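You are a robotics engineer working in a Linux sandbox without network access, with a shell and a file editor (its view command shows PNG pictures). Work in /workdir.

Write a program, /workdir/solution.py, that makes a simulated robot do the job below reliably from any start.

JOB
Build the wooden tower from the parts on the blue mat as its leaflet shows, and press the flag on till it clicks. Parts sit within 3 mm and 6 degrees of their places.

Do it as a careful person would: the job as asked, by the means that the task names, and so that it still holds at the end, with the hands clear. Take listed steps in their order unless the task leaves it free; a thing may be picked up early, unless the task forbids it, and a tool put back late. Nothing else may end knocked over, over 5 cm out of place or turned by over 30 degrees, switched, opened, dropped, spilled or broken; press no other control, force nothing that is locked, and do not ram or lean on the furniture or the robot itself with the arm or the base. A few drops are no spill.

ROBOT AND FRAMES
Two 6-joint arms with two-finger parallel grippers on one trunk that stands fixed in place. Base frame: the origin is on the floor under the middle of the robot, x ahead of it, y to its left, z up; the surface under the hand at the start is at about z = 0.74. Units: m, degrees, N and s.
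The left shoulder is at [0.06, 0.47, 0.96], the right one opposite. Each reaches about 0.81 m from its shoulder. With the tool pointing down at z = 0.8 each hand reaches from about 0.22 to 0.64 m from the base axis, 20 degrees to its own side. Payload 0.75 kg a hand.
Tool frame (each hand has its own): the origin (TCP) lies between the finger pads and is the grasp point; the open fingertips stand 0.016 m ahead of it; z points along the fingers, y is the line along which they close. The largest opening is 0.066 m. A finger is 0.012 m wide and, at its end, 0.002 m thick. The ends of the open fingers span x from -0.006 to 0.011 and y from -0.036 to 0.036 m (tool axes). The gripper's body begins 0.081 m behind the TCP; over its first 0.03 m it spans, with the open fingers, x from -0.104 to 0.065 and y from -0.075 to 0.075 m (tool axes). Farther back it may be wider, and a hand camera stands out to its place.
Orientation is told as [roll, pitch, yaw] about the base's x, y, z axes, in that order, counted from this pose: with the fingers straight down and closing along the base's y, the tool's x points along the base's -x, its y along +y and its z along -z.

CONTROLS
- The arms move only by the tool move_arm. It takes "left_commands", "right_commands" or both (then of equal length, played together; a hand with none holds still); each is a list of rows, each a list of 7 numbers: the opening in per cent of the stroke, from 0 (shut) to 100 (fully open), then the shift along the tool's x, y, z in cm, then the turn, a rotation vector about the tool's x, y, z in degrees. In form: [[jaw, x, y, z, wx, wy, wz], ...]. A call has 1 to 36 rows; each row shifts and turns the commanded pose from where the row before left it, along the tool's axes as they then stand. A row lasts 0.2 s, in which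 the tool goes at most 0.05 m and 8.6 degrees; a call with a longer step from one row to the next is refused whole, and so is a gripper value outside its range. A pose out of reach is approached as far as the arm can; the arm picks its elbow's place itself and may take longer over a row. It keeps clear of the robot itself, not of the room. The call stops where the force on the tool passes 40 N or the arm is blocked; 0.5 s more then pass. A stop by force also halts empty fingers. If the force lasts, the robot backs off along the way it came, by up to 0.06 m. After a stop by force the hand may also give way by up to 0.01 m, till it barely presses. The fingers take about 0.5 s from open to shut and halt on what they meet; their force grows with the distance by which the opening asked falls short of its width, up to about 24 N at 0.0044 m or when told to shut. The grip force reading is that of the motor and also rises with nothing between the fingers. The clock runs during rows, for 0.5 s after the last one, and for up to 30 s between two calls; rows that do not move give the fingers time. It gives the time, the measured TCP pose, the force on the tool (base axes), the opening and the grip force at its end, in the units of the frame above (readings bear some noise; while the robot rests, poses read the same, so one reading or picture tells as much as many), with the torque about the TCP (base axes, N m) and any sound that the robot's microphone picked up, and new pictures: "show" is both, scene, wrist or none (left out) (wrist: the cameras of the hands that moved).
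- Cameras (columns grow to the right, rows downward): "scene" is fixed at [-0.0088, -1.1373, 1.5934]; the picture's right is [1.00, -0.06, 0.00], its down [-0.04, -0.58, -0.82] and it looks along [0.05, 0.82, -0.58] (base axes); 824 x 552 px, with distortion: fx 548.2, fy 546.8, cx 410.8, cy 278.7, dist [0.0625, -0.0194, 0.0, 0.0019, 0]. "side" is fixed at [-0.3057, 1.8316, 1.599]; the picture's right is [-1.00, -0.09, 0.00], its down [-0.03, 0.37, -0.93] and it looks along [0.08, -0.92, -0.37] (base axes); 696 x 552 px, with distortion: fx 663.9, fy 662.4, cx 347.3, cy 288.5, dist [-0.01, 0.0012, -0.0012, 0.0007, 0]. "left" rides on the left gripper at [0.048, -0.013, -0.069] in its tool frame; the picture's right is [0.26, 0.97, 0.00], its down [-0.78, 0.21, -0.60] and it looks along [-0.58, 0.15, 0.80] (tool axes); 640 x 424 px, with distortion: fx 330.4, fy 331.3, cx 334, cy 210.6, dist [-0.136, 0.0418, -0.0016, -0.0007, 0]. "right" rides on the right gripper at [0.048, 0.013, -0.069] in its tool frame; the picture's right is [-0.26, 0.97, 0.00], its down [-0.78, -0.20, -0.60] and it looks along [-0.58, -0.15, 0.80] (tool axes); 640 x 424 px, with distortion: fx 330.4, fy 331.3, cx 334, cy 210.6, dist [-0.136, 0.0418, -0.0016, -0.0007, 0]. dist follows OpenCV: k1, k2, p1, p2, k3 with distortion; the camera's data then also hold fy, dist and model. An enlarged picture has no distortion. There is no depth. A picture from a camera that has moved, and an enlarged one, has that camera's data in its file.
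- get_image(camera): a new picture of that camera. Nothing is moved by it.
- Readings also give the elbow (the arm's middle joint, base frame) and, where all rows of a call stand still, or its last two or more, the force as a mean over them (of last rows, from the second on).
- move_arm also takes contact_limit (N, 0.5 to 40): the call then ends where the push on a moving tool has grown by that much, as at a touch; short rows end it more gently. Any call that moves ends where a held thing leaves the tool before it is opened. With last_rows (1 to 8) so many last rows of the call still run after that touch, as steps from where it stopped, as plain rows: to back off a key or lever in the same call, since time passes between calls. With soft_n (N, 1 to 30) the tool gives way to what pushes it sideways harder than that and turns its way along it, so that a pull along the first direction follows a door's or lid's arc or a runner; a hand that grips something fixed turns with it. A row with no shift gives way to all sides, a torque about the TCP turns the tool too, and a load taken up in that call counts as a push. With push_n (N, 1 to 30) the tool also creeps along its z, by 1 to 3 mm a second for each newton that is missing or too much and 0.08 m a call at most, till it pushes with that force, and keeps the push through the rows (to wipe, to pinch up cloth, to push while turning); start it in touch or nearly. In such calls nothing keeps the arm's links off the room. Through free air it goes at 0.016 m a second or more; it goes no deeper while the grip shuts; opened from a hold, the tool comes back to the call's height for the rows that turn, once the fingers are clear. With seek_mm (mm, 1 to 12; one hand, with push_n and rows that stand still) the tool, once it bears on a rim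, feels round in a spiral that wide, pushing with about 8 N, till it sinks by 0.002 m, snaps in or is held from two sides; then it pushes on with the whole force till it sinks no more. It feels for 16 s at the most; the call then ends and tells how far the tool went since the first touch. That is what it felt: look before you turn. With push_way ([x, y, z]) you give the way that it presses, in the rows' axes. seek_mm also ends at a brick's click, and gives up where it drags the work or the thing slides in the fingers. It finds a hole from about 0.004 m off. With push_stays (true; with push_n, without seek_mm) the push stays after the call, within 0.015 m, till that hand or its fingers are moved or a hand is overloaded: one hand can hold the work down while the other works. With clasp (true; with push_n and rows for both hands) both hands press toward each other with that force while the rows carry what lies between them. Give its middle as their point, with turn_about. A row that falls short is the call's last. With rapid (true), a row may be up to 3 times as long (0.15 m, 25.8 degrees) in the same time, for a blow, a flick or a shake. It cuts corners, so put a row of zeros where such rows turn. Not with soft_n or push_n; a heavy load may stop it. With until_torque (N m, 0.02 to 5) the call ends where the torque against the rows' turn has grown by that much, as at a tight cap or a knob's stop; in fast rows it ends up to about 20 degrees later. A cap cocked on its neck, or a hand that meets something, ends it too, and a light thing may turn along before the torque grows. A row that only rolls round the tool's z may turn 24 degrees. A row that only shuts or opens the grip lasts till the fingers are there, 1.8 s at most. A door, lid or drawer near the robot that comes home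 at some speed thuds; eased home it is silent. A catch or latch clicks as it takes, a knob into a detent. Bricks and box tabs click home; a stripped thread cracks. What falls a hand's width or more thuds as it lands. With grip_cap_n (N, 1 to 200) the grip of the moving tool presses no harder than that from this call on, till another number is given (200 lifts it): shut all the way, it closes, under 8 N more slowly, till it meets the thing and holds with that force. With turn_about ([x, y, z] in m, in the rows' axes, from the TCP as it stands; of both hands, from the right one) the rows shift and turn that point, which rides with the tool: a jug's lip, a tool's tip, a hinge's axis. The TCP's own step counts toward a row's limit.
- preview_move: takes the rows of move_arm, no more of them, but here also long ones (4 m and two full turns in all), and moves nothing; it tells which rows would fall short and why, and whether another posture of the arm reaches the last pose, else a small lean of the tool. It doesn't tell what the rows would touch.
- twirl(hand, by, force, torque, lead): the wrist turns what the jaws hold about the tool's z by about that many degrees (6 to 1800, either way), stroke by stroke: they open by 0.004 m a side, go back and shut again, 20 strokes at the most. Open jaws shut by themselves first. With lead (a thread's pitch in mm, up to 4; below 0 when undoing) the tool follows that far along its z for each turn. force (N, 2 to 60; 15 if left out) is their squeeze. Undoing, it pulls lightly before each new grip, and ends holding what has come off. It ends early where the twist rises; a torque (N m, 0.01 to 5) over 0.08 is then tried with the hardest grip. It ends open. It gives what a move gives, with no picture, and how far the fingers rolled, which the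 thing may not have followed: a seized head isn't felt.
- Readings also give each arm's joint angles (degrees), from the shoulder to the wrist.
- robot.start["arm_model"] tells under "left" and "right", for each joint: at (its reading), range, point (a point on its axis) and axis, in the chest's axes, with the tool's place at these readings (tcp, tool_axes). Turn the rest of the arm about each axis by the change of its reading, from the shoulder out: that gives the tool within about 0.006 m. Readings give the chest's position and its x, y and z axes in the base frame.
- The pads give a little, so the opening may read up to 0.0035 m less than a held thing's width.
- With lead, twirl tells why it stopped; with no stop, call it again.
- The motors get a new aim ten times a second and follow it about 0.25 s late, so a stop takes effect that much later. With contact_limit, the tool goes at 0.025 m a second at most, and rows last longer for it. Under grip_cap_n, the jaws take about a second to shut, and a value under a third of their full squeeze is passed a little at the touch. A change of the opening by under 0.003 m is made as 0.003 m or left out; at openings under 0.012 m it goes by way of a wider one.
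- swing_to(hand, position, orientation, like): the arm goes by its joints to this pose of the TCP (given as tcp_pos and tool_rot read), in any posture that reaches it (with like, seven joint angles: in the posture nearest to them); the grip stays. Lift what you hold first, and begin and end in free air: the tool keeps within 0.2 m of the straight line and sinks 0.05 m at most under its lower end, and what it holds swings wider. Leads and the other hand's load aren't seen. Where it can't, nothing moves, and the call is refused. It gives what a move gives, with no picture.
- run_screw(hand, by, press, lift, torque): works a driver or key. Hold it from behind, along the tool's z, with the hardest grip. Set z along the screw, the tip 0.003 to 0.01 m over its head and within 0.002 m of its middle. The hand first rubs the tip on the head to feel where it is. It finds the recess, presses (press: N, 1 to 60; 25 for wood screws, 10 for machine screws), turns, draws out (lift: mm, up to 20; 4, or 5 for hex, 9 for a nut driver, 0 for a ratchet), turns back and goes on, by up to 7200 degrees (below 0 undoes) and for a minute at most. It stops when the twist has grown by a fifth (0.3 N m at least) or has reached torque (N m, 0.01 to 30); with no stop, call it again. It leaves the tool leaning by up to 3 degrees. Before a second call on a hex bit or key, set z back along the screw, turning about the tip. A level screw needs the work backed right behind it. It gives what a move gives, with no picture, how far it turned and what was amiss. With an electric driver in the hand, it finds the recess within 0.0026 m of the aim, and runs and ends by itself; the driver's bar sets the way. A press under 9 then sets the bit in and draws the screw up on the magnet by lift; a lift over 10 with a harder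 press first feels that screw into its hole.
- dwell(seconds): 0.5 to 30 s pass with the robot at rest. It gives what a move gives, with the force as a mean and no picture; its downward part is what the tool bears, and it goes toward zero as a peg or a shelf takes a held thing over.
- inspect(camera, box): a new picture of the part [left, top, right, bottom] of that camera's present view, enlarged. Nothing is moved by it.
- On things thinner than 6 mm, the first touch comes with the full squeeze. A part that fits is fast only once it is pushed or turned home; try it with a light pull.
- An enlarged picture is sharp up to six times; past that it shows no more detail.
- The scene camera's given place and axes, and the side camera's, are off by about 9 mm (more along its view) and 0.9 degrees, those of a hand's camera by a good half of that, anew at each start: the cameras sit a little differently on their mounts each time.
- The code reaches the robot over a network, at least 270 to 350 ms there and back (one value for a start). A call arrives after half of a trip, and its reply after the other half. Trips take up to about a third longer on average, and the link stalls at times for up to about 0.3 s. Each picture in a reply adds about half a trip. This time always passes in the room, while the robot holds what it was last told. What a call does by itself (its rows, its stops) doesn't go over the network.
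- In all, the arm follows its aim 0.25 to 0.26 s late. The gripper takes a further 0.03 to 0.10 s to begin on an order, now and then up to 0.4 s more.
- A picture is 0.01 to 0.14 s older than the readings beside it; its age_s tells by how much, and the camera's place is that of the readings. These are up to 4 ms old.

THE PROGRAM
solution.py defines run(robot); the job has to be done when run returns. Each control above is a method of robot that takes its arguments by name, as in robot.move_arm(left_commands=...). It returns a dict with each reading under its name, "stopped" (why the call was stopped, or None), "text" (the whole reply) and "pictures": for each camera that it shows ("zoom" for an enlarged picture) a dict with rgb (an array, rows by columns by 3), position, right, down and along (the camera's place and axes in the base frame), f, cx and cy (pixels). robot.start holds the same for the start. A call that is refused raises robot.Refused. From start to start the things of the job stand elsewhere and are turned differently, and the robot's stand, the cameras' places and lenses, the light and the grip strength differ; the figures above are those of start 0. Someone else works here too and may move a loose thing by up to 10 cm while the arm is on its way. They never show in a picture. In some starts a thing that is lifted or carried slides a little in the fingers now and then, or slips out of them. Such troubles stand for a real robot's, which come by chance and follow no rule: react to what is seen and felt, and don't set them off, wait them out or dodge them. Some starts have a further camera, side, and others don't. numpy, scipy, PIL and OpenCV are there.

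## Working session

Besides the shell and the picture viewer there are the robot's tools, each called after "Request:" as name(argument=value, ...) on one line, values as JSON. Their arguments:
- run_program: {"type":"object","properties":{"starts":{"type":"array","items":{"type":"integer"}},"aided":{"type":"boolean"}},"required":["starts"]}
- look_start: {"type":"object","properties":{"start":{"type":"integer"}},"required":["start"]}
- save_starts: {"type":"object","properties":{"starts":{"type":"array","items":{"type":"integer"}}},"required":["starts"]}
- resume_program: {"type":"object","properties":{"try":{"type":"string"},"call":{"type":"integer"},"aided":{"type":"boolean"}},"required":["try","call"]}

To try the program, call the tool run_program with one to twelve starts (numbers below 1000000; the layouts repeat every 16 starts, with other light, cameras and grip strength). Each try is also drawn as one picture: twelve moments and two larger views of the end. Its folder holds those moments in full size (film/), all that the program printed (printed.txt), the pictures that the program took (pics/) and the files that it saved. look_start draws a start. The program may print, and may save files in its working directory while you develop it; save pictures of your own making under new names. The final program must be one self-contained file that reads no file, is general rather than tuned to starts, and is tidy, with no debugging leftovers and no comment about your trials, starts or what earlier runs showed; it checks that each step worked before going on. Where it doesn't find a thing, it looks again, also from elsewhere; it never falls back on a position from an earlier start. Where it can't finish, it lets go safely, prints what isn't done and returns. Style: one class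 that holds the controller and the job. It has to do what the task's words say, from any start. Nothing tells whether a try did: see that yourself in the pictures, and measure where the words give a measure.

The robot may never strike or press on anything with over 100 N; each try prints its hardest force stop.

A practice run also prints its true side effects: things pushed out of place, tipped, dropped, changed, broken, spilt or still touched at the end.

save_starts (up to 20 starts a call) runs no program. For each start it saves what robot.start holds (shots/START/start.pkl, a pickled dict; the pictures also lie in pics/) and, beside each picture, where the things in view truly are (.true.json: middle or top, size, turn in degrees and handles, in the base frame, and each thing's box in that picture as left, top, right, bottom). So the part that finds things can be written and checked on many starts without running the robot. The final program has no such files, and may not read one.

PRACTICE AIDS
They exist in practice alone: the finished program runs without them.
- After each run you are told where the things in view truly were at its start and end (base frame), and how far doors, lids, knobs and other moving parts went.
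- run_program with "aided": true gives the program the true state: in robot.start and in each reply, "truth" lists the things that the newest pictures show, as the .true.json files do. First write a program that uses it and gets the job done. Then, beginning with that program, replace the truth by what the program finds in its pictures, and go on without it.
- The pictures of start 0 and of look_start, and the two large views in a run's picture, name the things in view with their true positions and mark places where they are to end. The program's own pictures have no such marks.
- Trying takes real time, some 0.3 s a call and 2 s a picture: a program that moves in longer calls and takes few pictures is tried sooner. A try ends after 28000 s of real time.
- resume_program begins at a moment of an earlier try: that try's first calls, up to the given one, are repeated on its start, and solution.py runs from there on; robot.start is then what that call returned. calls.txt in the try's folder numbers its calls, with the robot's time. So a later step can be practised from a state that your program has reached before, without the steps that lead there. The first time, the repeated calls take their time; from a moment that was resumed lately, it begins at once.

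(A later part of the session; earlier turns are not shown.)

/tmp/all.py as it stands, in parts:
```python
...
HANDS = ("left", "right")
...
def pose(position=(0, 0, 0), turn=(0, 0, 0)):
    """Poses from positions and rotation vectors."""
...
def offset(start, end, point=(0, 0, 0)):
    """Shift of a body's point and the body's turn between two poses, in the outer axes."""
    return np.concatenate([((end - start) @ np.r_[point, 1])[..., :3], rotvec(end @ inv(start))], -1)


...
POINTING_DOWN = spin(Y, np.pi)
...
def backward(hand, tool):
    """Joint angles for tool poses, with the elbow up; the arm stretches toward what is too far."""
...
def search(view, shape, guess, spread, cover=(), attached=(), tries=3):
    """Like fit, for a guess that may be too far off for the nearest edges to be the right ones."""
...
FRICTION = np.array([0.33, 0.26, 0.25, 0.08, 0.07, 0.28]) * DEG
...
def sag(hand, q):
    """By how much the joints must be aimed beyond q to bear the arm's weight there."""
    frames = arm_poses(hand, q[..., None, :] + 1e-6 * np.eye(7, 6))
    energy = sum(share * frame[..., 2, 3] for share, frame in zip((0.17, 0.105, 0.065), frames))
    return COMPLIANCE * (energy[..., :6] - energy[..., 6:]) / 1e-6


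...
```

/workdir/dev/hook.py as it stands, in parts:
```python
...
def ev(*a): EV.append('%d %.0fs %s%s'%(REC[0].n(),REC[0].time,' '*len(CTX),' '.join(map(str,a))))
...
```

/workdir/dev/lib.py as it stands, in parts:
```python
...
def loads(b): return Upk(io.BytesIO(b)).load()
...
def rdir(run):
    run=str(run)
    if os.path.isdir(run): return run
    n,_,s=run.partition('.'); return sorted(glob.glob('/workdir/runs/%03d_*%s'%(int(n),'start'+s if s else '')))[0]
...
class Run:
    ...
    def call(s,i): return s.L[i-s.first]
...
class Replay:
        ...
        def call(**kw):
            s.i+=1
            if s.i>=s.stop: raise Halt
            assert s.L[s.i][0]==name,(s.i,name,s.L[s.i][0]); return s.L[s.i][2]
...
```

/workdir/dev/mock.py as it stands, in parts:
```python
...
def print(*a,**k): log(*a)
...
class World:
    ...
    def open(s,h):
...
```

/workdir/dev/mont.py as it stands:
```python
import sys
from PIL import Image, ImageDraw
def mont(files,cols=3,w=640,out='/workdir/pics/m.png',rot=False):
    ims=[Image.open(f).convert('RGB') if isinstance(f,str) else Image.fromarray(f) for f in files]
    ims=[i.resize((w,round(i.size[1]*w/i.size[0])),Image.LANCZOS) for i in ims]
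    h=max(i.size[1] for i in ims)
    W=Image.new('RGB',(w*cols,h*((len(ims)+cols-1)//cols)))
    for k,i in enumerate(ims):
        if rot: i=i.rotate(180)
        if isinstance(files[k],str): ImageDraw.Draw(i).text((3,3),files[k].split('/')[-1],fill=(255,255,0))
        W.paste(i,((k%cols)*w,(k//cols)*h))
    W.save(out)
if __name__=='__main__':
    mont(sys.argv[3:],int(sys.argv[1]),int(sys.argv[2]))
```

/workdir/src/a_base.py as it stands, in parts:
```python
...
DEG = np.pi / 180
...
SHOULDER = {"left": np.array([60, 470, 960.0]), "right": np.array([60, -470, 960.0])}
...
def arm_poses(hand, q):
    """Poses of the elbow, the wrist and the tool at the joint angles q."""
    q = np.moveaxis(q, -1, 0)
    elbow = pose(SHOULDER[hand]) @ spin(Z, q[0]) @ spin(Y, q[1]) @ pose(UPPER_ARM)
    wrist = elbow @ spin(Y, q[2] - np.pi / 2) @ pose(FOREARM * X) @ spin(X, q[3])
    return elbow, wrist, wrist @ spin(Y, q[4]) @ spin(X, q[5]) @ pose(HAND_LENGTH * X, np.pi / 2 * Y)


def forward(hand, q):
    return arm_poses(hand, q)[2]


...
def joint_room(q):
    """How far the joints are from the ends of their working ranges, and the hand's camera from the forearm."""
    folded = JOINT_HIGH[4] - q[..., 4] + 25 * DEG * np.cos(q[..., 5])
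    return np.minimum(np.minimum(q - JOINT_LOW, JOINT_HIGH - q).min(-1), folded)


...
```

```bash
cd /workdir && cat > /tmp/t4.py <<'E'
exec(open('/workdir/dev/lib.py').read())
import collections
D=collections.defaultdict(list)
for s in (49,50,52,54,56,57,58,59,60,61,62,63):
    d=loads(open(rdir('25.%d'%s)+'/dbg.pkl','rb').read())
    for k,f in enumerate(d['fits']):
        if f.ctx=='examine' and f.kind=='refit' and f.r.seen>.25 and f.r.score>.5:
            o=offset(f.guess,f.r.pose,f.shape.centre)*U
            D[SHID[id(f.shape)]].append([np.linalg.norm(o[:3]),o[2],np.linalg.norm(o[3:5]),abs(o[5]),f.r.score,f.r.seen,s,f.i])
for n,v in D.items():
    v=np.array(v); print(n,len(v),'dist',np.percentile(v[:,0],[50,90,97,100]),'z',np.percentile(v[:,1],[3,50,97]),'tilt',np.percentile(v[:,2],[50,90,97]),'yaw',np.percentile(v[:,3],[50,90,97]))
    if n in('arch','large leg','small leg','large deck','small deck'):
        for r in v[v[:,0]>1.5]: 
            if not (r[6]==60 and 360<r[7]<380): print('     ',r)
E
python3 /tmp/t4.py; cat > /tmp/t5.py <<'E'
import re,glob,collections,numpy as np
D=collections.defaultdict(list)
for d in sorted(glob.glob('/workdir/runs/025_*')):
    L=open(d+'/ev.txt').read().split('\n'); name=None; ins=False
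    for l in L:
        m=re.search(r' seat (left|right) ([a-z ]+)',l)
        if m: name=m.group(2).strip()
        if ' insert ' in l: ins=True
        if ins and 'mv miss' in l: last=l
        if ins and '-> True' in l:
            z=float(re.search(r'\[(.*?)\]',last).group(1).split()[2]); D[name].append((z-3,d[-2:],l.split()[0])); ins=False
        if '-> False' in l: ins=False
for n,v in D.items():
    z=np.array([a[0] for a in v]); print(n,len(z),np.percentile(z,[0,10,50,90,100]).round(1),[(round(a[0],1),a[1],a[2]) for a in v if a[0]>1.0])
E
python3 /tmp/t5.py
```

```text
base 304 dist [0.3  0.58 0.66 0.77] z [-0.39 -0.13  0.12] tilt [0.59 0.86 0.98] yaw [0.1  0.28 0.38]
large leg 966 dist [0.3  0.49 0.58 5.98] z [-0.3   0.01  0.51] tilt [0.47 0.81 1.02] yaw [0.23 0.54 0.79]
arch 633 dist [0.29 0.5  0.61 3.64] z [-0.3  -0.04  0.29] tilt [0.42 0.76 0.93] yaw [0.21 0.48 0.65]
      [  3.59   1.19   9.51   0.12   0.76   0.78  60.   745.  ]
      [  3.64   1.55   9.73   0.62   0.79   0.84  60.   757.  ]
      [  2.16   1.19   0.44   0.98   0.7    0.54  61.   347.  ]
      [  2.74   1.89   1.26   1.14   0.69   0.54  61.   350.  ]
large deck 238 dist [0.53 0.83 0.92 1.14] z [-0.37 -0.1   0.22] tilt [0.43 0.65 0.8 ] yaw [0.12 0.3  0.36]
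small leg 671 dist [0.27 0.49 0.57 5.43] z [-0.27 -0.02  0.21] tilt [0.35 0.62 0.77] yaw [0.26 0.68 0.97]
      [  5.43  -3.1    6.35   0.98   0.63   0.32  60.   748.  ]
small deck 190 dist [0.5  0.72 0.79 0.91] z [-0.27 -0.13  0.01] tilt [0.43 0.65 0.71] yaw [0.13 0.27 0.37]
wide shaft 192 dist [0.37 0.55 0.66 0.83] z [-0.4  -0.06  0.38] tilt [0.44 0.87 1.  ] yaw [0.25 0.54 0.78]
middle shaft 166 dist [0.28 0.48 0.55 0.61] z [-0.34 -0.11  0.17] tilt [0.4  0.68 0.75] yaw [0.22 0.6  0.76]
narrow shaft 144 dist [0.16 0.31 0.37 0.44] z [-0.2  -0.05  0.17] tilt [0.47 0.66 0.75] yaw [0.3  0.62 0.78]
cabin 122 dist [0.23 0.4  0.47 0.63] z [-0.27 -0.05  0.17] tilt [0.84 1.1  1.33] yaw [0.48 1.43 1.87]
dome 95 dist [0.27 0.5  3.07 4.53] z [-0.27  0.06  1.52] tilt [0.14 0.35 3.62] yaw [0.03 0.09 0.51]
flag 64 dist [0.7  4.03 5.55 6.13] z [-3.1  -0.21  0.46] tilt [0.66 1.36 2.22] yaw [ 2.34 17.86 18.97]
large leg 49 [-1.  -0.6  0.   0.8  1.6] [(1.6, '57', '237'), (1.1, '60', '251'), (1.2, '61', '230')]
arch 51 [-1.8 -1.2 -0.4  0.1  2.1] [(2.1, '60', '277'), (1.7, '60', '296'), (2.1, '61', '341')]
large deck 11 [-0.9 -0.5  0.   0.4  0.5] []
small leg 44 [-0.9 -0.3  0.1  0.8  1.4] [(1.4, '59', '452')]
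small deck 11 [-1.3 -0.8  0.   0.6  0.7] []
wide shaft 11 [-0.2 -0.1  0.5  0.8  1.1] [(1.1, '59', '520')]
middle shaft 11 [-0.3 -0.1  0.3  0.5  0.8] []
narrow shaft 11 [0.3 0.5 0.9 1.2 1.3] [(1.3, '50', '490'), (1.1, '54', '577'), (1.1, '59', '633'), (1.2, '60', '626')]
cabin 11 [-0.8 -0.6  0.2  0.9  1.2] [(1.2, '60', '1256')]
dome 14 [-0.4 -0.3  0.2  0.7  3.3] [(3.3, '61', '691')]
flag 12 [-2.  -1.8 -0.2  1.4  2.8] [(2.8, '60', '735'), (1.5, '60', '1359')]
```

```bash
cd /workdir && cat > /tmp/t6.py <<'E'
exec(open('/workdir/dev/lib.py').read())
R=Run('25.61')
for hand,q0,path,aim,q,i in R.moves:
    if hand=='left' and np.ptp(np.r_[[q0],path],axis=0).max()>15*DEG and 250<i<860:
        way=np.sign(path[-1]-path[-2]) if len(path)>1 else np.sign(path[-1]-q0)
        w=sag(hand,q); exp=aim-w-(FRICTION+.38*abs(w))*way
        n,kw,r=R.call(i)
        print(i,n,(offset(forward(hand,exp),forward(hand,q))*U).round(1),((q-exp)/DEG).round(1),'room %.0f'%(joint_room(path).min()/DEG), forward(hand,q)[:3,3].round(), 'minr %.0f'%np.linalg.norm(arm_poses(hand,path)[1][:,:3,3]-SHOULDER[hand],axis=1).max())
E
python3 /tmp/t6.py; sed -n 60,132p src/a_base.py
```

```text
252 move_arm [-1.1  0.7 -1.1 -0.  -0.1 -0. ] [-0.2 -0.1  0.4  0.3 -0.3 -0.4] room 29 [249. 115. 947.] minr 529
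254 move_arm [-1.6  1.5  0.3  0.2 -0.1 -0.1] [ 0.1 -0.4  0.3  0.2 -0.1  0.2] room 27 [ 348.  474. 1078.] minr 432
258 move_arm [-1.7  2.4  1.8  0.1  0.  -0.3] [ 0.1 -0.6  0.6  0.1  0.   0.3] room 28 [398. 208. 829.] minr 443
264 move_arm [0.6 2.3 0.7 0.2 0.1 0.1] [ 0.2 -0.2  0.1  0.   0.3  0.1] room 33 [356.  88. 823.] minr 507
276 move_arm [-0.3  1.7 -0.7 -0.   0.1  0.2] [ 0.3  0.   0.2 -0.1 -0.1  0.2] room 29 [317. 329. 823.] minr 498
283 move_arm [ 0.6  1.5  1.8  0.  -0.1  0.4] [ 0.1 -0.4  0.3  0.1  0.  -0.3] room 27 [299.  26. 826.] minr 528
299 move_arm [-1.7  1.7  0.6  0.  -0.2 -0.2] [ 0.3 -0.4  0.3  0.  -0.   0.5] room 27 [ 348.  474. 1077.] minr 519
327 move_arm [-0.7  2.6  1.2 -0.2 -0.2  0.1] [ 0.2 -0.7  0.8  0.  -0.4  0. ] room 20 [301. 211. 824.] minr 430
334 move_arm [-1.5  2.8  2.4 -0.3 -0.2 -0.1] [ 0.1 -1.2  1.9 -0.1 -1.   0.3] room 21 [415.  24. 824.] minr 567
346 move_arm [ 0.8  3.  -1.4  0.2 -0.2 -0.2] [ 0.2 -0.3  0.6  0.2 -0.3  0.3] room 24 [252. 118. 945.] minr 556
348 move_arm [-0.3  2.6 -1.6 -0.  -0.4 -0.2] [ 0.5 -0.4  0.7 -0.  -0.7  0.7] room 27 [ 350.  475. 1076.] minr 432
370 move_arm [-1.1  2.5 -2.2  0.4 -0.3 -0.1] [-0.2 -0.2  0.7  0.7 -0.2 -0.6] room 28 [250. 116. 945.] minr 433
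372 move_arm [ 1.   4.6 -1.  -0.  -0.1 -0.2] [ 0.9  0.1  0.1 -0.  -0.3  1.1] room 27 [ 351.  476. 1077.] minr 432
376 move_arm [-1.2 -0.1 -0.2 -0.2 -0.1 -0.3] [-0.1 -0.2  0.4 -0.1 -0.3  0.3] room 27 [299. 245. 819.] minr 435
382 move_arm [-0.   4.4 -0.9 -0.2 -0.2 -0.3] [ 0.3 -0.8  1.7 -0.2 -1.1  0.8] room 34 [331.  11. 880.] minr 518
395 move_arm [ 2.2  0.8 -0.8 -0.1 -0.3 -0.2] [ 0.2  0.1 -0.1  0.2 -0.3  0.4] room 23 [353. 248. 820.] minr 518
402 move_arm [ 2.3  3.2 -0.4  0.  -0.4 -0.2] [ 0.3 -0.4  0.8  0.3 -0.6  0.3] room 26 [377.  46. 884.] minr 512
417 move_arm [ 1.2  4.  -1.1  0.  -0.3 -0.3] [ 0.8  0.1  0.2  0.1 -0.5  1.1] room 27 [ 350.  475. 1076.] minr 507
436 move_arm [ 0.8  4.   0.5 -0.2 -0.2  0.2] [ 0.5 -0.5  0.8 -0.4 -0.5  0.7] room 24 [376. 156. 816.] minr 431
446 move_arm [ 2.   5.9  0.8 -0.2 -0.1  0. ] [ 0.4 -1.9  3.5  0.1 -1.9 -0.2] room -2 [378.   6. 888.] minr 600
450 move_arm [ 2.6  2.6 -0.8  0.1 -0.3 -0.1] [ 0.4  0.1 -0.1  0.3 -0.1  0.4] room 0 [371. 245. 812.] minr 596
457 move_arm [-1.4  3.6 -0.6  0.3 -0.2 -0.3] [ 0.1 -0.6  0.7  0.2 -0.   0.4] room 30 [271. 144. 964.] minr 397
459 move_arm [-1.6  3.9 -1.7  0.  -0.2 -0.1] [ 0.7 -0.4  0.7  0.  -0.5  0.9] room 27 [ 348.  475. 1077.] minr 432
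463 move_arm [-1.4  5.  -2.9  0.4  0.3 -0.1] [ 0.3 -0.   0.9  0.2 -0.4  0.2] room 28 [364. 234. 819.] minr 433
469 move_arm [-0.6  2.  -0.2 -0.1  0.  -0.5] [ 0.1 -0.4  0.8 -0.1 -0.3  0.7] room 22 [381.   7. 885.] minr 573
492 move_arm [ 0.4  5.2 -0.7  0.1 -0.3 -0.4] [ 0.5 -0.7  1.  -0.2 -0.3  1.1] room 30 [276. 143. 967.] minr 558
494 move_arm [-0.1  3.  -2.3 -0.   0.2 -0. ] [ 0.6  0.1  0.4  0.  -0.3  0.6] room 27 [ 351.  474. 1077.] minr 432
507 move_arm [-3.   3.3 -4.   0.2  0.4 -0.4] [ 0.2 -0.2  1.  -0.8 -0.3  1.1] room 21 [265. 153. 947.] minr 434
509 move_arm [ 1.6  1.3 -3.   0.1  0.4 -0.5] [ 0.2  0.5  0.   0.1 -0.2  0.7] room 23 [ 353.  472. 1077.] minr 432
534 move_arm [-4.3  2.4 -2.3  0.3  0.6 -0.5] [-0.1 -0.4  0.7 -0.8  0.2  0.9] room 22 [263. 150. 955.] minr 436
536 move_arm [ 0.3  4.7 -3.6 -0.2  0.5 -0.5] [ 1.   0.3  0.4 -0.1 -0.3  1.5] room 25 [ 351.  476. 1076.] minr 432
559 move_arm [-3.1  3.1 -2.9  0.2  0.6 -0.7] [ 0.3 -0.3  0.7 -1.3  0.1  1.7] room 22 [266. 151. 955.] minr 434
561 move_arm [-0.2  4.2 -3.9  0.1  0.3 -0.6] [ 0.8  0.2  0.6  0.1 -0.4  1.3] room 24 [ 350.  475. 1076.] minr 432
565 move_arm [-2.4  3.2 -1.6 -0.1  0.4 -0.7] [ 0.4 -0.6  0.9 -1.1 -0.1  1.4] room 28 [ 267.  152. 1054.] minr 434
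567 move_arm [-1.3  2.7 -4.3  0.2  0.8 -0.2] [ 0.4  0.2  0.6  0.2 -0.1  0.6] room 27 [ 350.  473. 1073.] minr 432
591 move_arm [-3.9  4.3 -0.2  0.2  0.4 -0.7] [ 0.2 -0.8  0.8 -0.9  0.5  1.3] room 22 [265. 153. 959.] minr 432
593 move_arm [-0.   4.8 -2.7 -0.1  0.2 -0.4] [ 1.   0.1  0.4 -0.1 -0.3  1.4] room 25 [ 350.  475. 1076.] minr 432
597 move_arm [-4.6  5.1 -4.   0.   0.6 -0.7] [ 0.3 -1.   1.7 -1.1 -0.3  1.3] room 28 [ 266.  155. 1072.] minr 434
599 move_arm [-3.6  4.3 -5.  -0.2  0.6 -0.3] [ 0.9 -0.3  1.3 -0.1 -0.4  1.2] room 27 [ 347.  475. 1071.] minr 432
622 move_arm [-5.   3.9 -3.5  0.1  0.5 -0.6] [-0.  -0.6  1.3 -1.  -0.3  1.1] room 22 [265. 151. 956.] minr 429
624 move_arm [ 0.3  3.6 -5.  -0.1  0.4 -0.4] [ 0.8  0.3  0.7 -0.1 -0.6  1.2] room 24 [ 351.  474. 1074.] minr 432
628 move_arm [-4.4  3.2 -3.   0.   0.3 -0.8] [ 0.1 -0.8  1.3 -0.7 -0.2  1. ] room 28 [ 267.  152. 1093.] minr 434
630 move_arm [ 1.7  4.  -5.3 -0.   0.6 -0.7] [ 0.8  0.7  0.3  0.  -0.4  1.4] room 27 [ 353.  474. 1072.] minr 432
655 move_arm [-4.1  2.4 -2.9  0.2  0.4 -0.4] [-0.1 -0.4  0.9 -0.6 -0.1  0.6] room 22 [267. 152. 958.] minr 433
657 move_arm [ 0.1  3.  -4.7 -0.1  0.6 -0.5] [ 0.6  0.3  0.6 -0.  -0.4  1.1] room 24 [ 350.  473. 1074.] minr 432
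661 move_arm [-4.8  4.5 -3.7  0.   0.4 -0.8] [ 0.2 -1.1  1.7 -0.9 -0.3  1.1] room 28 [ 268.  157. 1107.] minr 434
663 move_arm [ 1.3  3.7 -4.7  0.1 -0.1 -0.5] [ 0.7  0.2  0.7  0.1 -1.   1.2] room 27 [ 352.  474. 1072.] minr 432
667 move_arm [-2.3  3.1 -4.6 -0.3  0.3 -0.8] [ 0.3 -0.1  1.2 -0.2 -1.3  1. ] room 28 [415. 243. 794.] minr 445
675 move_arm [-3.1  1.  -3.  -0.6  0.5 -0.7] [ 0.1  0.   1.  -1.1  0.8  1.1] room 34 [ 454.   19. 1106.] minr 528
679 move_arm [-4.3  3.3 -3.2 -0.   0.5 -0.7] [ 0.  -1.6  3.3 -0.5 -1.4  0.6] room 12 [ 357.   29. 1043.] minr 589
697 move_arm [-2.9  0.9 -3.4 -0.3  0.3 -0.6] [ 0.   0.3  0.5 -0.6 -0.6  1.2] room 22 [302. 247. 782.] minr 574
704 move_arm [-3.   4.9 -3.   0.   0.1 -0.6] [ 0.3 -0.8  1.5 -0.6 -0.6  1.2] room 32 [275. 143. 971.] minr 372
706 move_arm [ 0.6  3.3 -5.2 -0.2  0.3 -0.5] [ 0.7  0.3  0.7 -0.1 -0.7  1.2] room 27 [ 351.  475. 1073.] minr 432
710 move_arm [-3.6  4.3 -3.9  0.1  0.4 -0.7] [ 0.2 -0.9  1.7 -0.6 -0.4  0.9] room 28 [ 276.  143. 1115.] minr 467
712 move_arm [ 0.5  5.3 -3.9 -0.2  0.2 -0.3] [ 1.2  0.2  0.5 -0.2 -0.6  1.5] room 27 [ 350.  477. 1074.] minr 464
716 move_arm [-2.5  2.4 -3.6 -0.3  0.4 -0.6] [ 0.1 -0.1  1.  -0.1 -1.2  0.5] room 27 [298. 236. 794.] minr 431
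724 move_arm [-4.   3.3 -2.6 -0.5  0.7 -0.6] [ 0.3 -0.7  2.  -1.3  0.4  1.4] room 11 [ 459.   26. 1106.] minr 546
728 move_arm [-1.   6.4 -2.1  0.1  0.2  0. ] [ 0.3 -1.6  3.1 -0.1 -1.3 -0.1] room 12 [ 356.   31. 1043.] minr 589
804 move_arm [-3.1  3.  -2.4 -0.2  0.6 -0.6] [ 0.4 -0.5  1.  -1.4 -0.3  1.7] room 28 [273. 142. 968.] minr 563
806 move_arm [-0.1  4.6 -3.4 -0.1  0.6 -0.6] [ 0.9  0.4  0.3  0.  -0.1  1.5] room 27 [ 350.  477. 1078.] minr 432
810 move_arm [-3.   4.  -2.3 -0.   0.3 -0.9] [ 0.3 -0.9  1.4 -0.7 -0.3  1.2] room 26 [ 280.  138. 1126.] minr 477
812 move_arm [ 0.5  4.8 -4.  -0.3  0.3 -0.5] [ 1.1  0.2  0.5 -0.2 -0.5  1.5] room 27 [ 347.  477. 1072.] minr 476
840 move_arm [-3.8  4.5 -4.2 -0.1  0.3 -0.7] [ 0.2 -0.7  1.7 -0.9 -0.9  1.4] room 28 [274. 143. 959.] minr 429
842 move_arm [ 0.4  1.7 -4.2 -0.3  0.5 -0.5] [ 0.5  0.3  0.5 -0.3 -0.4  1. ] room 27 [ 351.  473. 1078.] minr 432
846 move_arm [-1.8  5.3 -2.6 -0.1  0.5 -0.8] [ 0.7 -1.   1.6 -1.  -0.4  1.4] room 27 [ 279.  140. 1138.] minr 485
848 move_arm [ 0.9  4.  -4.2 -0.2  0.3 -0.4] [ 0.9  0.3  0.5 -0.2 -0.6  1.2] room 27 [ 348.  476. 1073.] minr 483
852 move_arm [-1.8  5.4 -2.9 -0.5  0.7 -0.6] [ 0.5 -1.9  3.6 -1.  -1.9  0.4] room 17 [ 344.   33. 1076.] minr 581
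def nudge(t, step, point=(0, 0, 0)):
    """The pose that lies by the given offset from t."""
    step, centre = np.asarray(step, float), (t @ np.r_[point, 1])[..., :3]
    return pose(centre + step[..., :3], step[..., 3:]) @ pose(-centre) @ t


def heading(t):
    return np.arctan2(t[..., 1, 0] - t[..., 0, 1], t[..., 0, 0] + t[..., 1, 1])


def grid(*axes):
    return np.stack(np.meshgrid(*axes, indexing="ij"), -1).reshape(-1, len(axes)).astype(float)


# ---------------------------------------------------------------- arm geometry

SHOULDER = {"left": np.array([60, 470, 960.0]), "right": np.array([60, -470, 960.0])}
JOINT_SIGN = {"left": np.array([-1, 1, 1, -1, 1, -1]), "right": np.ones(6)}
UPPER_ARM, FOREARM, HAND_LENGTH = np.array([60, 0, 300.0]), 300.0, 200.0
FULL_OPENING = 66.1
JOINT_LOW = np.array([-120, -70, 27, -125, 14, -170]) * DEG
JOINT_HIGH = np.array([120, 70, 160, 125, 121, 170]) * DEG
POINTING_DOWN = spin(Y, np.pi)


def arm_poses(hand, q):
    """Poses of the elbow, the wrist and the tool at the joint angles q."""
    q = np.moveaxis(q, -1, 0)
    elbow = pose(SHOULDER[hand]) @ spin(Z, q[0]) @ spin(Y, q[1]) @ pose(UPPER_ARM)
    wrist = elbow @ spin(Y, q[2] - np.pi / 2) @ pose(FOREARM * X) @ spin(X, q[3])
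    return elbow, wrist, wrist @ spin(Y, q[4]) @ spin(X, q[5]) @ pose(HAND_LENGTH * X, np.pi / 2 * Y)


def forward(hand, q):
    return arm_poses(hand, q)[2]


def jacobian(hand, q):
    return offset(forward(hand, q), forward(hand, q + 1e-6 * np.eye(6))).T / 1e-6


def backward(hand, tool):
    """Joint angles for tool poses, with the elbow up; the arm stretches toward what is too far."""
    x, y, z = np.moveaxis(tool[..., :3, 3] - HAND_LENGTH * tool[..., :3, 2] - SHOULDER[hand], -1, 0)
    upper, crank = np.linalg.norm(UPPER_ARM), np.arctan2(UPPER_ARM[0], UPPER_ARM[2])
    bend = np.arccos(np.clip((x * x + y * y + z * z - upper ** 2 - FOREARM ** 2) / (2 * upper * FOREARM), -1, 1))
    waist, elbow = np.arctan2(y, x), bend + crank
    lift = np.arctan2(np.hypot(x, y), z) - np.arctan2(FOREARM * np.sin(bend), upper + FOREARM * np.cos(bend)) - crank
    m = spin(Y, np.pi / 2 - lift - elbow) @ spin(Z, -waist) @ tool @ spin(Y, -np.pi / 2)
    return np.stack([waist, lift, elbow, np.arctan2(m[..., 1, 0], -m[..., 2, 0]),
                     np.arccos(np.clip(m[..., 0, 0], -1, 1)), np.arctan2(m[..., 0, 1], m[..., 0, 2])], -1)


def joint_room(q):
    """How far the joints are from the ends of their working ranges, and the hand's camera from the forearm."""
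    folded = JOINT_HIGH[4] - q[..., 4] + 25 * DEG * np.cos(q[..., 5])
    return np.minimum(np.minimum(q - JOINT_LOW, JOINT_HIGH - q).min(-1), folded)


def read_tool(reading, hand):
    turn = Rotation.from_euler("xyz", reading[hand + "_tool_rot"], degrees=True).as_rotvec()
    return pose(np.array(reading[hand + "_tcp_pos"]) * 1000, turn) @ POINTING_DOWN


def read_joints(reading, hand):
    """The joint readings, refined by the tool's position, which is read more finely."""
    q = np.delete(reading[hand + "_joint angles"], 2) * DEG * JOINT_SIGN[hand]
    weight = np.array([10, 10, 10, 1200, 1200, 1200.0])
    slope = jacobian(hand, q) * weight[:, None]
    miss = offset(forward(hand, q), read_tool(reading, hand)) * weight
    return q + np.linalg.solve(slope.T @ slope + 1e6 * np.eye(6), slope.T @ miss)
```

```bash
cd /workdir && cat > /tmp/t7.py <<'E'
exec(open('/workdir/dev/lib.py').read())
for s in (49,50,54,57,58,59,60,61,62,63):
  d=loads(open(rdir('25.%d'%s)+'/dbg.pkl','rb').read())
  for H in HANDS:
    v=[]
    for hand,q0,path,aim,q,i in d['moves']:
        if hand==H and np.ptp(np.r_[[q0],path],axis=0).max()>15*DEG:
            way=np.sign(path[-1]-path[-2]) if len(path)>1 else np.sign(path[-1]-q0)
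            w=sag(hand,q); exp=aim-w-(FRICTION+.38*abs(w))*way
            v.append(offset(forward(hand,exp),forward(hand,q))*U)
    v=np.array(v); print(s,H,len(v),'first',v[3:18].mean(0).round(1),'mid',v[len(v)//2-7:len(v)//2+8].mean(0).round(1),'last',v[-15:].mean(0).round(1))
E
python3 /tmp/t7.py
```

```text
49 left 91 first [ 0.2  0.3 -0.   0.1  0.  -0.1] mid [-1.4 -0.  -1.9  0.2 -0.2  0. ] last [-3.1  0.8 -1.9  0.2 -0.3  0.2]
49 right 86 first [ 0.5 -0.1  0.5 -0.1  0.1 -0. ] mid [-1.8 -0.9  0.8 -0.2  0.2 -0.1] last [-1.8 -1.8  2.1 -0.2  0.2  0. ]
50 left 89 first [-0.1 -0.1 -0.1 -0.1  0.  -0.1] mid [ 0.   1.2 -2.1 -0.  -0.1 -0.1] last [ 0.1  2.3 -2.3  0.1 -0.  -0. ]
50 right 77 first [ 0.5  0.5  0.3 -0.  -0.   0. ] mid [ 0.1 -0.5  0.5 -0.1  0.1  0.3] last [ 0.2 -0.6  0.3 -0.1  0.   0.3]
54 left 86 first [-0.6  0.8 -0.   0.1  0.1 -0. ] mid [1.6 2.7 0.9 0.  0.1 0.1] last [0.6 2.  1.4 0.1 0.  0.1]
54 right 94 first [-0.   0.3  0.   0.1  0.1  0. ] mid [-0.5  1.2  0.2 -0.   0.1  0.1] last [-0.4  1.4  3.  -0.1 -0.   0. ]
57 left 89 first [ 0.2  0.5 -0.4  0.1  0.1 -0.1] mid [ 0.5  0.4 -0.1  0.2 -0.  -0.3] last [ 0.8  0.9  0.5  0.  -0.  -0.4]
57 right 87 first [-0.1  0.5 -0.3  0.1  0.   0. ] mid [-0.2  0.1 -1.7  0.2  0.1  0.2] last [ 1.1 -1.7 -0.5  0.2  0.1  0.2]
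58 left 79 first [-0.4 -0.3  0.7 -0.   0.1 -0.1] mid [-1.2  0.2 -1.   0.   0.1 -0. ] last [-2.8  0.6 -0.1  0.2  0.2 -0.1]
58 right 96 first [ 0.2 -0.   0.5 -0.1  0.   0.1] mid [ 0.1 -1.5 -0.2 -0.2  0.2  0.2] last [ 3.2 -0.9 -0.5 -0.2  0.2  0.1]
59 left 96 first [ 0.2  0.9 -0.5  0.   0.   0.1] mid [ 0.   3.3 -2.  -0.1 -0.1  0. ] last [-0.7  2.6 -2.6  0.2 -0.1 -0.4]
59 right 93 first [ 0.7  0.2 -0.5 -0.1  0.   0. ] mid [ 1.2 -1.5 -1.4 -0.1  0.1 -0. ] last [ 0.2  0.3  0.2 -0.   0.1 -0.1]
60 left 205 first [ 0.5 -0.4 -0.8  0.1  0.  -0.1] mid [-2.5  0.7 -0.6  0.   0.1 -0.1] last [-1.3 -0.  -2.2  0.   0.3  0.1]
60 right 138 first [-0.7 -0.5  0.5 -0.1  0.1  0. ] mid [2.3 1.6 0.  0.  0.2 0. ] last [ 2.4  1.4  1.4  0.1 -0.1  0.1]
61 left 103 first [-0.2  0.3 -0.5  0.1  0.  -0.1] mid [ 0.4  3.5 -0.8 -0.  -0.1 -0.2] last [-1.5  4.1 -3.3 -0.2  0.4 -0.6]
61 right 96 first [ 0.3 -0.4  0.  -0.   0.  -0.1] mid [ 0.1  0.2 -0.8 -0.1  0.  -0. ] last [ 0.6  1.2 -0.2 -0.   0.1 -0. ]
62 left 77 first [-0.2  0.6  0.2  0.2  0.  -0. ] mid [-0.8 -0.6 -0.   0.1 -0.  -0.1] last [-0.6 -0.8 -0.7  0.1  0.2  0.1]
62 right 83 first [-0.4 -0.  -0.9 -0.1  0.1  0. ] mid [-0.6 -2.2 -1.6 -0.  -0.   0.1] last [ 1.4 -2.1 -1.2 -0.1  0.  -0.1]
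63 left 86 first [-0.3  0.3  0.9  0.1 -0.  -0.1] mid [-0.  -0.3  0.5  0.3 -0.2 -0.2] last [ 0.7 -1.2  1.5  0.3 -0.2  0. ]
63 right 96 first [-0.4 -0.1 -0.3 -0.   0.  -0. ] mid [-1.3  1.8 -2.1  0.  -0.3 -0. ] last [-2.   2.5 -2.1  0.1 -0.4 -0.1]
```

```bash
cd /workdir && cat > /tmp/t8.py <<'E'
exec(open('/workdir/dev/lib.py').read())
R=Run('25.61'); H='left'
mv={i:(q0,path,aim,q) for hand,q0,path,aim,q,i in R.moves if hand==H}
res={}
for dp,dr in ((9,9),(2,1),(2,2),(1,1),(3,2),(2,9),(9,1),(9,2)):
    T=None; out=[]
    for i,(n,kw,r) in enumerate(R.L):
        if n=='swing_to' and kw['hand']==H:
            T=pose(np.array(kw['position'])*1000,Rotation.from_euler('xyz',kw['orientation'],degrees=True).as_rotvec())@POINTING_DOWN
        if n=='move_arm' and H+'_commands' in kw:
            for row in np.array(kw[H+'_commands']):
                T=T@pose(row[1:4].round(dp)*10,row[4:].round(dr)*DEG)
            if i in mv:
                q0,path,aim,q=mv[i]
                if np.ptp(np.r_[[q0],path],axis=0).max()>15*DEG:
                    way=np.sign(path[-1]-path[-2]); w=sag(H,q); exp=backward(H,T)-w-(FRICTION+.38*abs(w))*way
                    out.append(offset(forward(H,exp),forward(H,q))*U)
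    print(dp,dr,np.sqrt((np.array(out)**2).mean(0)))
print(R.call(500)[2]['text'][:600]); print([ (i,n) for i,(n,kw,r) in enumerate(R.L) if n=='swing_to'])
E
python3 /tmp/t8.py; head -c 700 runs/025_start61/calls.txt
```

```text
9 9 [2.04 3.08 2.58 0.2  0.33 0.42]
2 1 [4.14 4.67 4.77 1.03 1.07 0.4 ]
2 2 [1.63 1.28 1.96 0.18 0.38 0.23]
1 1 [10.7   8.38 16.71  1.04  1.07  0.4 ]
3 2 [2.04 2.73 2.34 0.18 0.38 0.23]
2 9 [1.79 1.18 2.19 0.19 0.33 0.41]
9 1 [4.08 2.58 5.13 1.03 1.07 0.4 ]
9 2 [1.93 2.77 2.37 0.18 0.38 0.23]
time: 1274.5
left_tcp_pos: [0.3518, 0.4749, 1.0806]
left_tool_rot: [1.0, 1.5, -0.1]
left_wrist_force: [2.0, 0.4, -1.3]
left_ft_torque: [-0.03, -0.09, -0.01]
left_width: 0.0658
left_grip_force: 0.0
left_joint angles: [-0.3, -11.7, 0.0, 99.0, -1.0, 94.2, -0.5]
left_elbow: [0.0579, 0.4701, 1.2659]
right_tcp_pos: [0.45, -0.2004, 0.759]
right_tool_rot: [0.5, 8.7, 158.5]
right_wrist_force: [-7.9, -5.0, 3.6]
right_ft_torque: [-0.08, 0.01, 0.01]
right_width: 0.0659
right_grip_force: 0.1
right_joint angles: [37.9, 39.0, 0.0, 92.6, -11.1, 44.9, -112.9]
right_elbow: [0.245, -0.325, 1.156]
right joints al
[(1, 'swing_to'), (2, 'swing_to'), (505, 'swing_to')]
1 1.0 s swing_to
2 2.0 s swing_to
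3 7.3 s move_arm
4 10.8 s move_arm
5 11.2 s get_image
6 13.5 s move_arm
7 13.9 s get_image
8 19.7 s move_arm
9 20.0 s inspect
10 24.1 s move_arm
11 24.4 s inspect
12 30.3 s move_arm
13 30.6 s inspect
14 34.1 s move_arm
15 34.4 s inspect
16 39.6 s move_arm
17 40.0 s inspect
18 47.2 s move_arm
19 52.2 s move_arm
20 52.5 s get_image
21 55.3 s move_arm
22 55.7 s get_image
23 60.5 s move_arm
24 60.8 s inspect
25 65.0 s move_arm
26 65.3 s inspect
27 71.2 s move_arm
28 71.5 s inspect
29 75.3 s move_arm
30 75.7 s inspect
31 80.9 s move_arm
32 81.2 s inspect
33 87.9 s move_arm
34 92.0 s move_arm
35 92.3 s inspect
36 101.7 s inspect
37 102.5 s inspect
38 103.2 s inspe
```

```bash
cd /workdir && cat > /tmp/t8.py <<'E'
exec(open('/workdir/dev/lib.py').read())
for s in (49,58,60,61,63):
 R=Run('25.%d'%s)
 for H in HANDS:
  mv={i:(q0,path,aim,q) for hand,q0,path,aim,q,i in R.moves if hand==H}
  for dp,dr in ((2,2),):
    T=None; out=[]
    for i,(n,kw,r) in enumerate(R.L):
        if n=='swing_to' and kw['hand']==H:
            T=pose(np.array(kw['position'])*1000,Rotation.from_euler('xyz',kw['orientation'],degrees=True).as_rotvec())@POINTING_DOWN
        if n=='move_arm' and H+'_commands' in kw:
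            for row in np.array(kw[H+'_commands']):
                T=T@pose(row[1:4].round(dp)*10,row[4:].round(dr)*DEG)
            if i in mv:
                q0,path,aim,q=mv[i]
                if np.ptp(np.r_[[q0],path],axis=0).max()>15*DEG:
                    way=np.sign(path[-1]-path[-2]); w=sag(H,q); exp=backward(H,T)-w-(FRICTION+.38*abs(w))*way
                    out.append(offset(forward(H,exp),forward(H,q))*U)
    v=np.array(out); print(s,H,'first',v[3:18].mean(0).round(1),'mid',v[len(v)//2-7:len(v)//2+8].mean(0).round(1),'last',v[-15:].mean(0).round(1),'rms',np.sqrt((v**2).mean(0)))
 print([ (i,kw['hand']) for i,(n,kw,r) in enumerate(R.L) if n=='swing_to'])
E
python3 /tmp/t8.py
```

```text
49 left first [-0.1  0.1 -0.   0.   0.  -0. ] mid [-0.  -0.3 -0.2  0.1  0.  -0.1] last [ 0.1  0.1 -0.7  0.1  0.1  0. ] rms [1.15 0.84 0.84 0.21 0.15 0.23]
49 right first [-0.1 -0.1 -0.  -0.   0.  -0. ] mid [-0.3 -0.  -0.5 -0.   0.   0. ] last [-0.1  0.3 -0.5 -0.1  0.   0. ] rms [0.66 0.7  0.93 0.19 0.17 0.16]
[(1, 'left'), (2, 'right')]
58 left first [-0.4 -0.4  0.6 -0.1  0.  -0.1] mid [-0.1 -0.2 -0.  -0.   0.  -0. ] last [-0.3 -0.1 -0.6  0.1  0.1 -0.1] rms [1.05 0.91 1.64 0.22 0.17 0.16]
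58 right first [ 0.3  0.2  0.4 -0.   0.   0.1] mid [-0.3 -0.1 -0.6 -0.1  0.1  0. ] last [ 0.1  0.1 -1.1 -0.1  0.1  0. ] rms [1.01 0.85 1.39 0.2  0.16 0.18]
[(1, 'left'), (2, 'right')]
60 left first [ 0.2 -0.3 -0.8  0.1  0.  -0.1] mid [-0.4 -0.1 -0.6  0.1  0.  -0.1] last [ 0.1 -0.  -0.3  0.1  0.1 -0.1] rms [1.38 1.24 1.37 0.19 0.19 0.19]
60 right first [-0.4 -0.3  0.  -0.1  0.1  0. ] mid [-0.1  0.2 -0.1 -0.   0.1  0. ] last [ 0.   0.1 -0.4 -0.1 -0.   0. ] rms [1.1  1.1  1.36 0.21 0.22 0.15]
[(1, 'left'), (2, 'right')]
61 left first [-0.1 -0.   0.1  0.1  0.1 -0. ] mid [ 0.3  0.4  0.1  0.  -0.  -0. ] last [-1.2 -1.2 -2.6  0.1  0.5 -0.2] rms [1.63 1.28 1.96 0.18 0.38 0.23]
61 right first [-0.  -0.4 -0.  -0.1  0.1 -0.1] mid [-0.  -0.  -0.9 -0.1  0.1  0. ] last [ 0.1  0.2 -0.6 -0.1  0.1  0. ] rms [0.94 1.07 1.38 0.18 0.15 0.17]
[(1, 'left'), (2, 'right'), (505, 'right')]
63 left first [-0.1  0.2  0.3  0.1 -0.  -0. ] mid [-0.1 -0.1 -0.7  0.2 -0.  -0.1] last [-0.1  0.2 -0.2  0.2  0.1 -0. ] rms [1.27 1.21 1.48 0.2  0.15 0.22]
63 right first [-0.1 -0.  -0.3 -0.1  0.  -0. ] mid [-0.1 -0.  -0.3 -0.1  0.   0. ] last [ 0.   0.3 -0.1 -0.1  0.  -0. ] rms [1.12 1.17 1.45 0.22 0.17 0.16]
[(1, 'left'), (2, 'right')]
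```

```bash
cd /workdir && cat > /tmp/t9.py <<'E'
exec(open('/workdir/dev/lib.py').read())
rows=[]
for s in (49,50,54,58,59,62,63):
 R=Run('25.%d'%s)
 for H in HANDS:
    mv={i:(q0,path,aim,q) for hand,q0,path,aim,q,i in R.moves if hand==H}
    T=None
    for i,(n,kw,r) in enumerate(R.L):
        if n=='swing_to' and kw['hand']==H:
            T=pose(np.array(kw['position'])*1000,Rotation.from_euler('xyz',kw['orientation'],degrees=True).as_rotvec())@POINTING_DOWN
        if n=='move_arm' and H+'_commands' in kw:
            for row in np.array(kw[H+'_commands']):
                T=T@pose(row[1:4].round(2)*10,row[4:].round(2)*DEG)
            if i in mv:
                q0,path,aim,q=mv[i]; P=np.r_[[q0],path]
                if np.ptp(P,axis=0).max()>15*DEG and len(P)>4:
                    drift=backward(H,T)-aim
                    d=np.diff(P[:,0]); big=np.flatnonzero(abs(d)>0.25*DEG)
                    if len(big):
                        k=big[-1]; sg=np.sign(d[k]); rows.append([(P[-1,0]-P[k+1,0])*sg/DEG,len(d)-1-k,(q[0]-drift[0]-P[-1,0])*sg/DEG,abs(d[k])/DEG,np.sign(d[-1])*sg])
v=np.array(rows)
for name,m in (('no tail',v[:,1]==0),('tail same',(v[:,1]>0)&(v[:,4]>0)),('tail zero',(v[:,1]>0)&(v[:,4]==0)),('tail rev',(v[:,1]>0)&(v[:,4]<0))):
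    if m.any(): print(name,m.sum(),'tail',np.percentile(v[m,0],[10,50,90]),'err',np.percentile(v[m,2],[2,10,50,90,98]))
E
python3 /tmp/t9.py
```

```text
no tail 956 tail [-0.  0.  0.] err [-0.64 -0.37 -0.02  0.27  0.5 ]
tail same 132 tail [0.   0.   1.08] err [-0.5  -0.29 -0.03  0.22  0.37]
tail rev 115 tail [-0.   -0.    0.82] err [-0.51 -0.28 -0.1   0.11  0.27]
```

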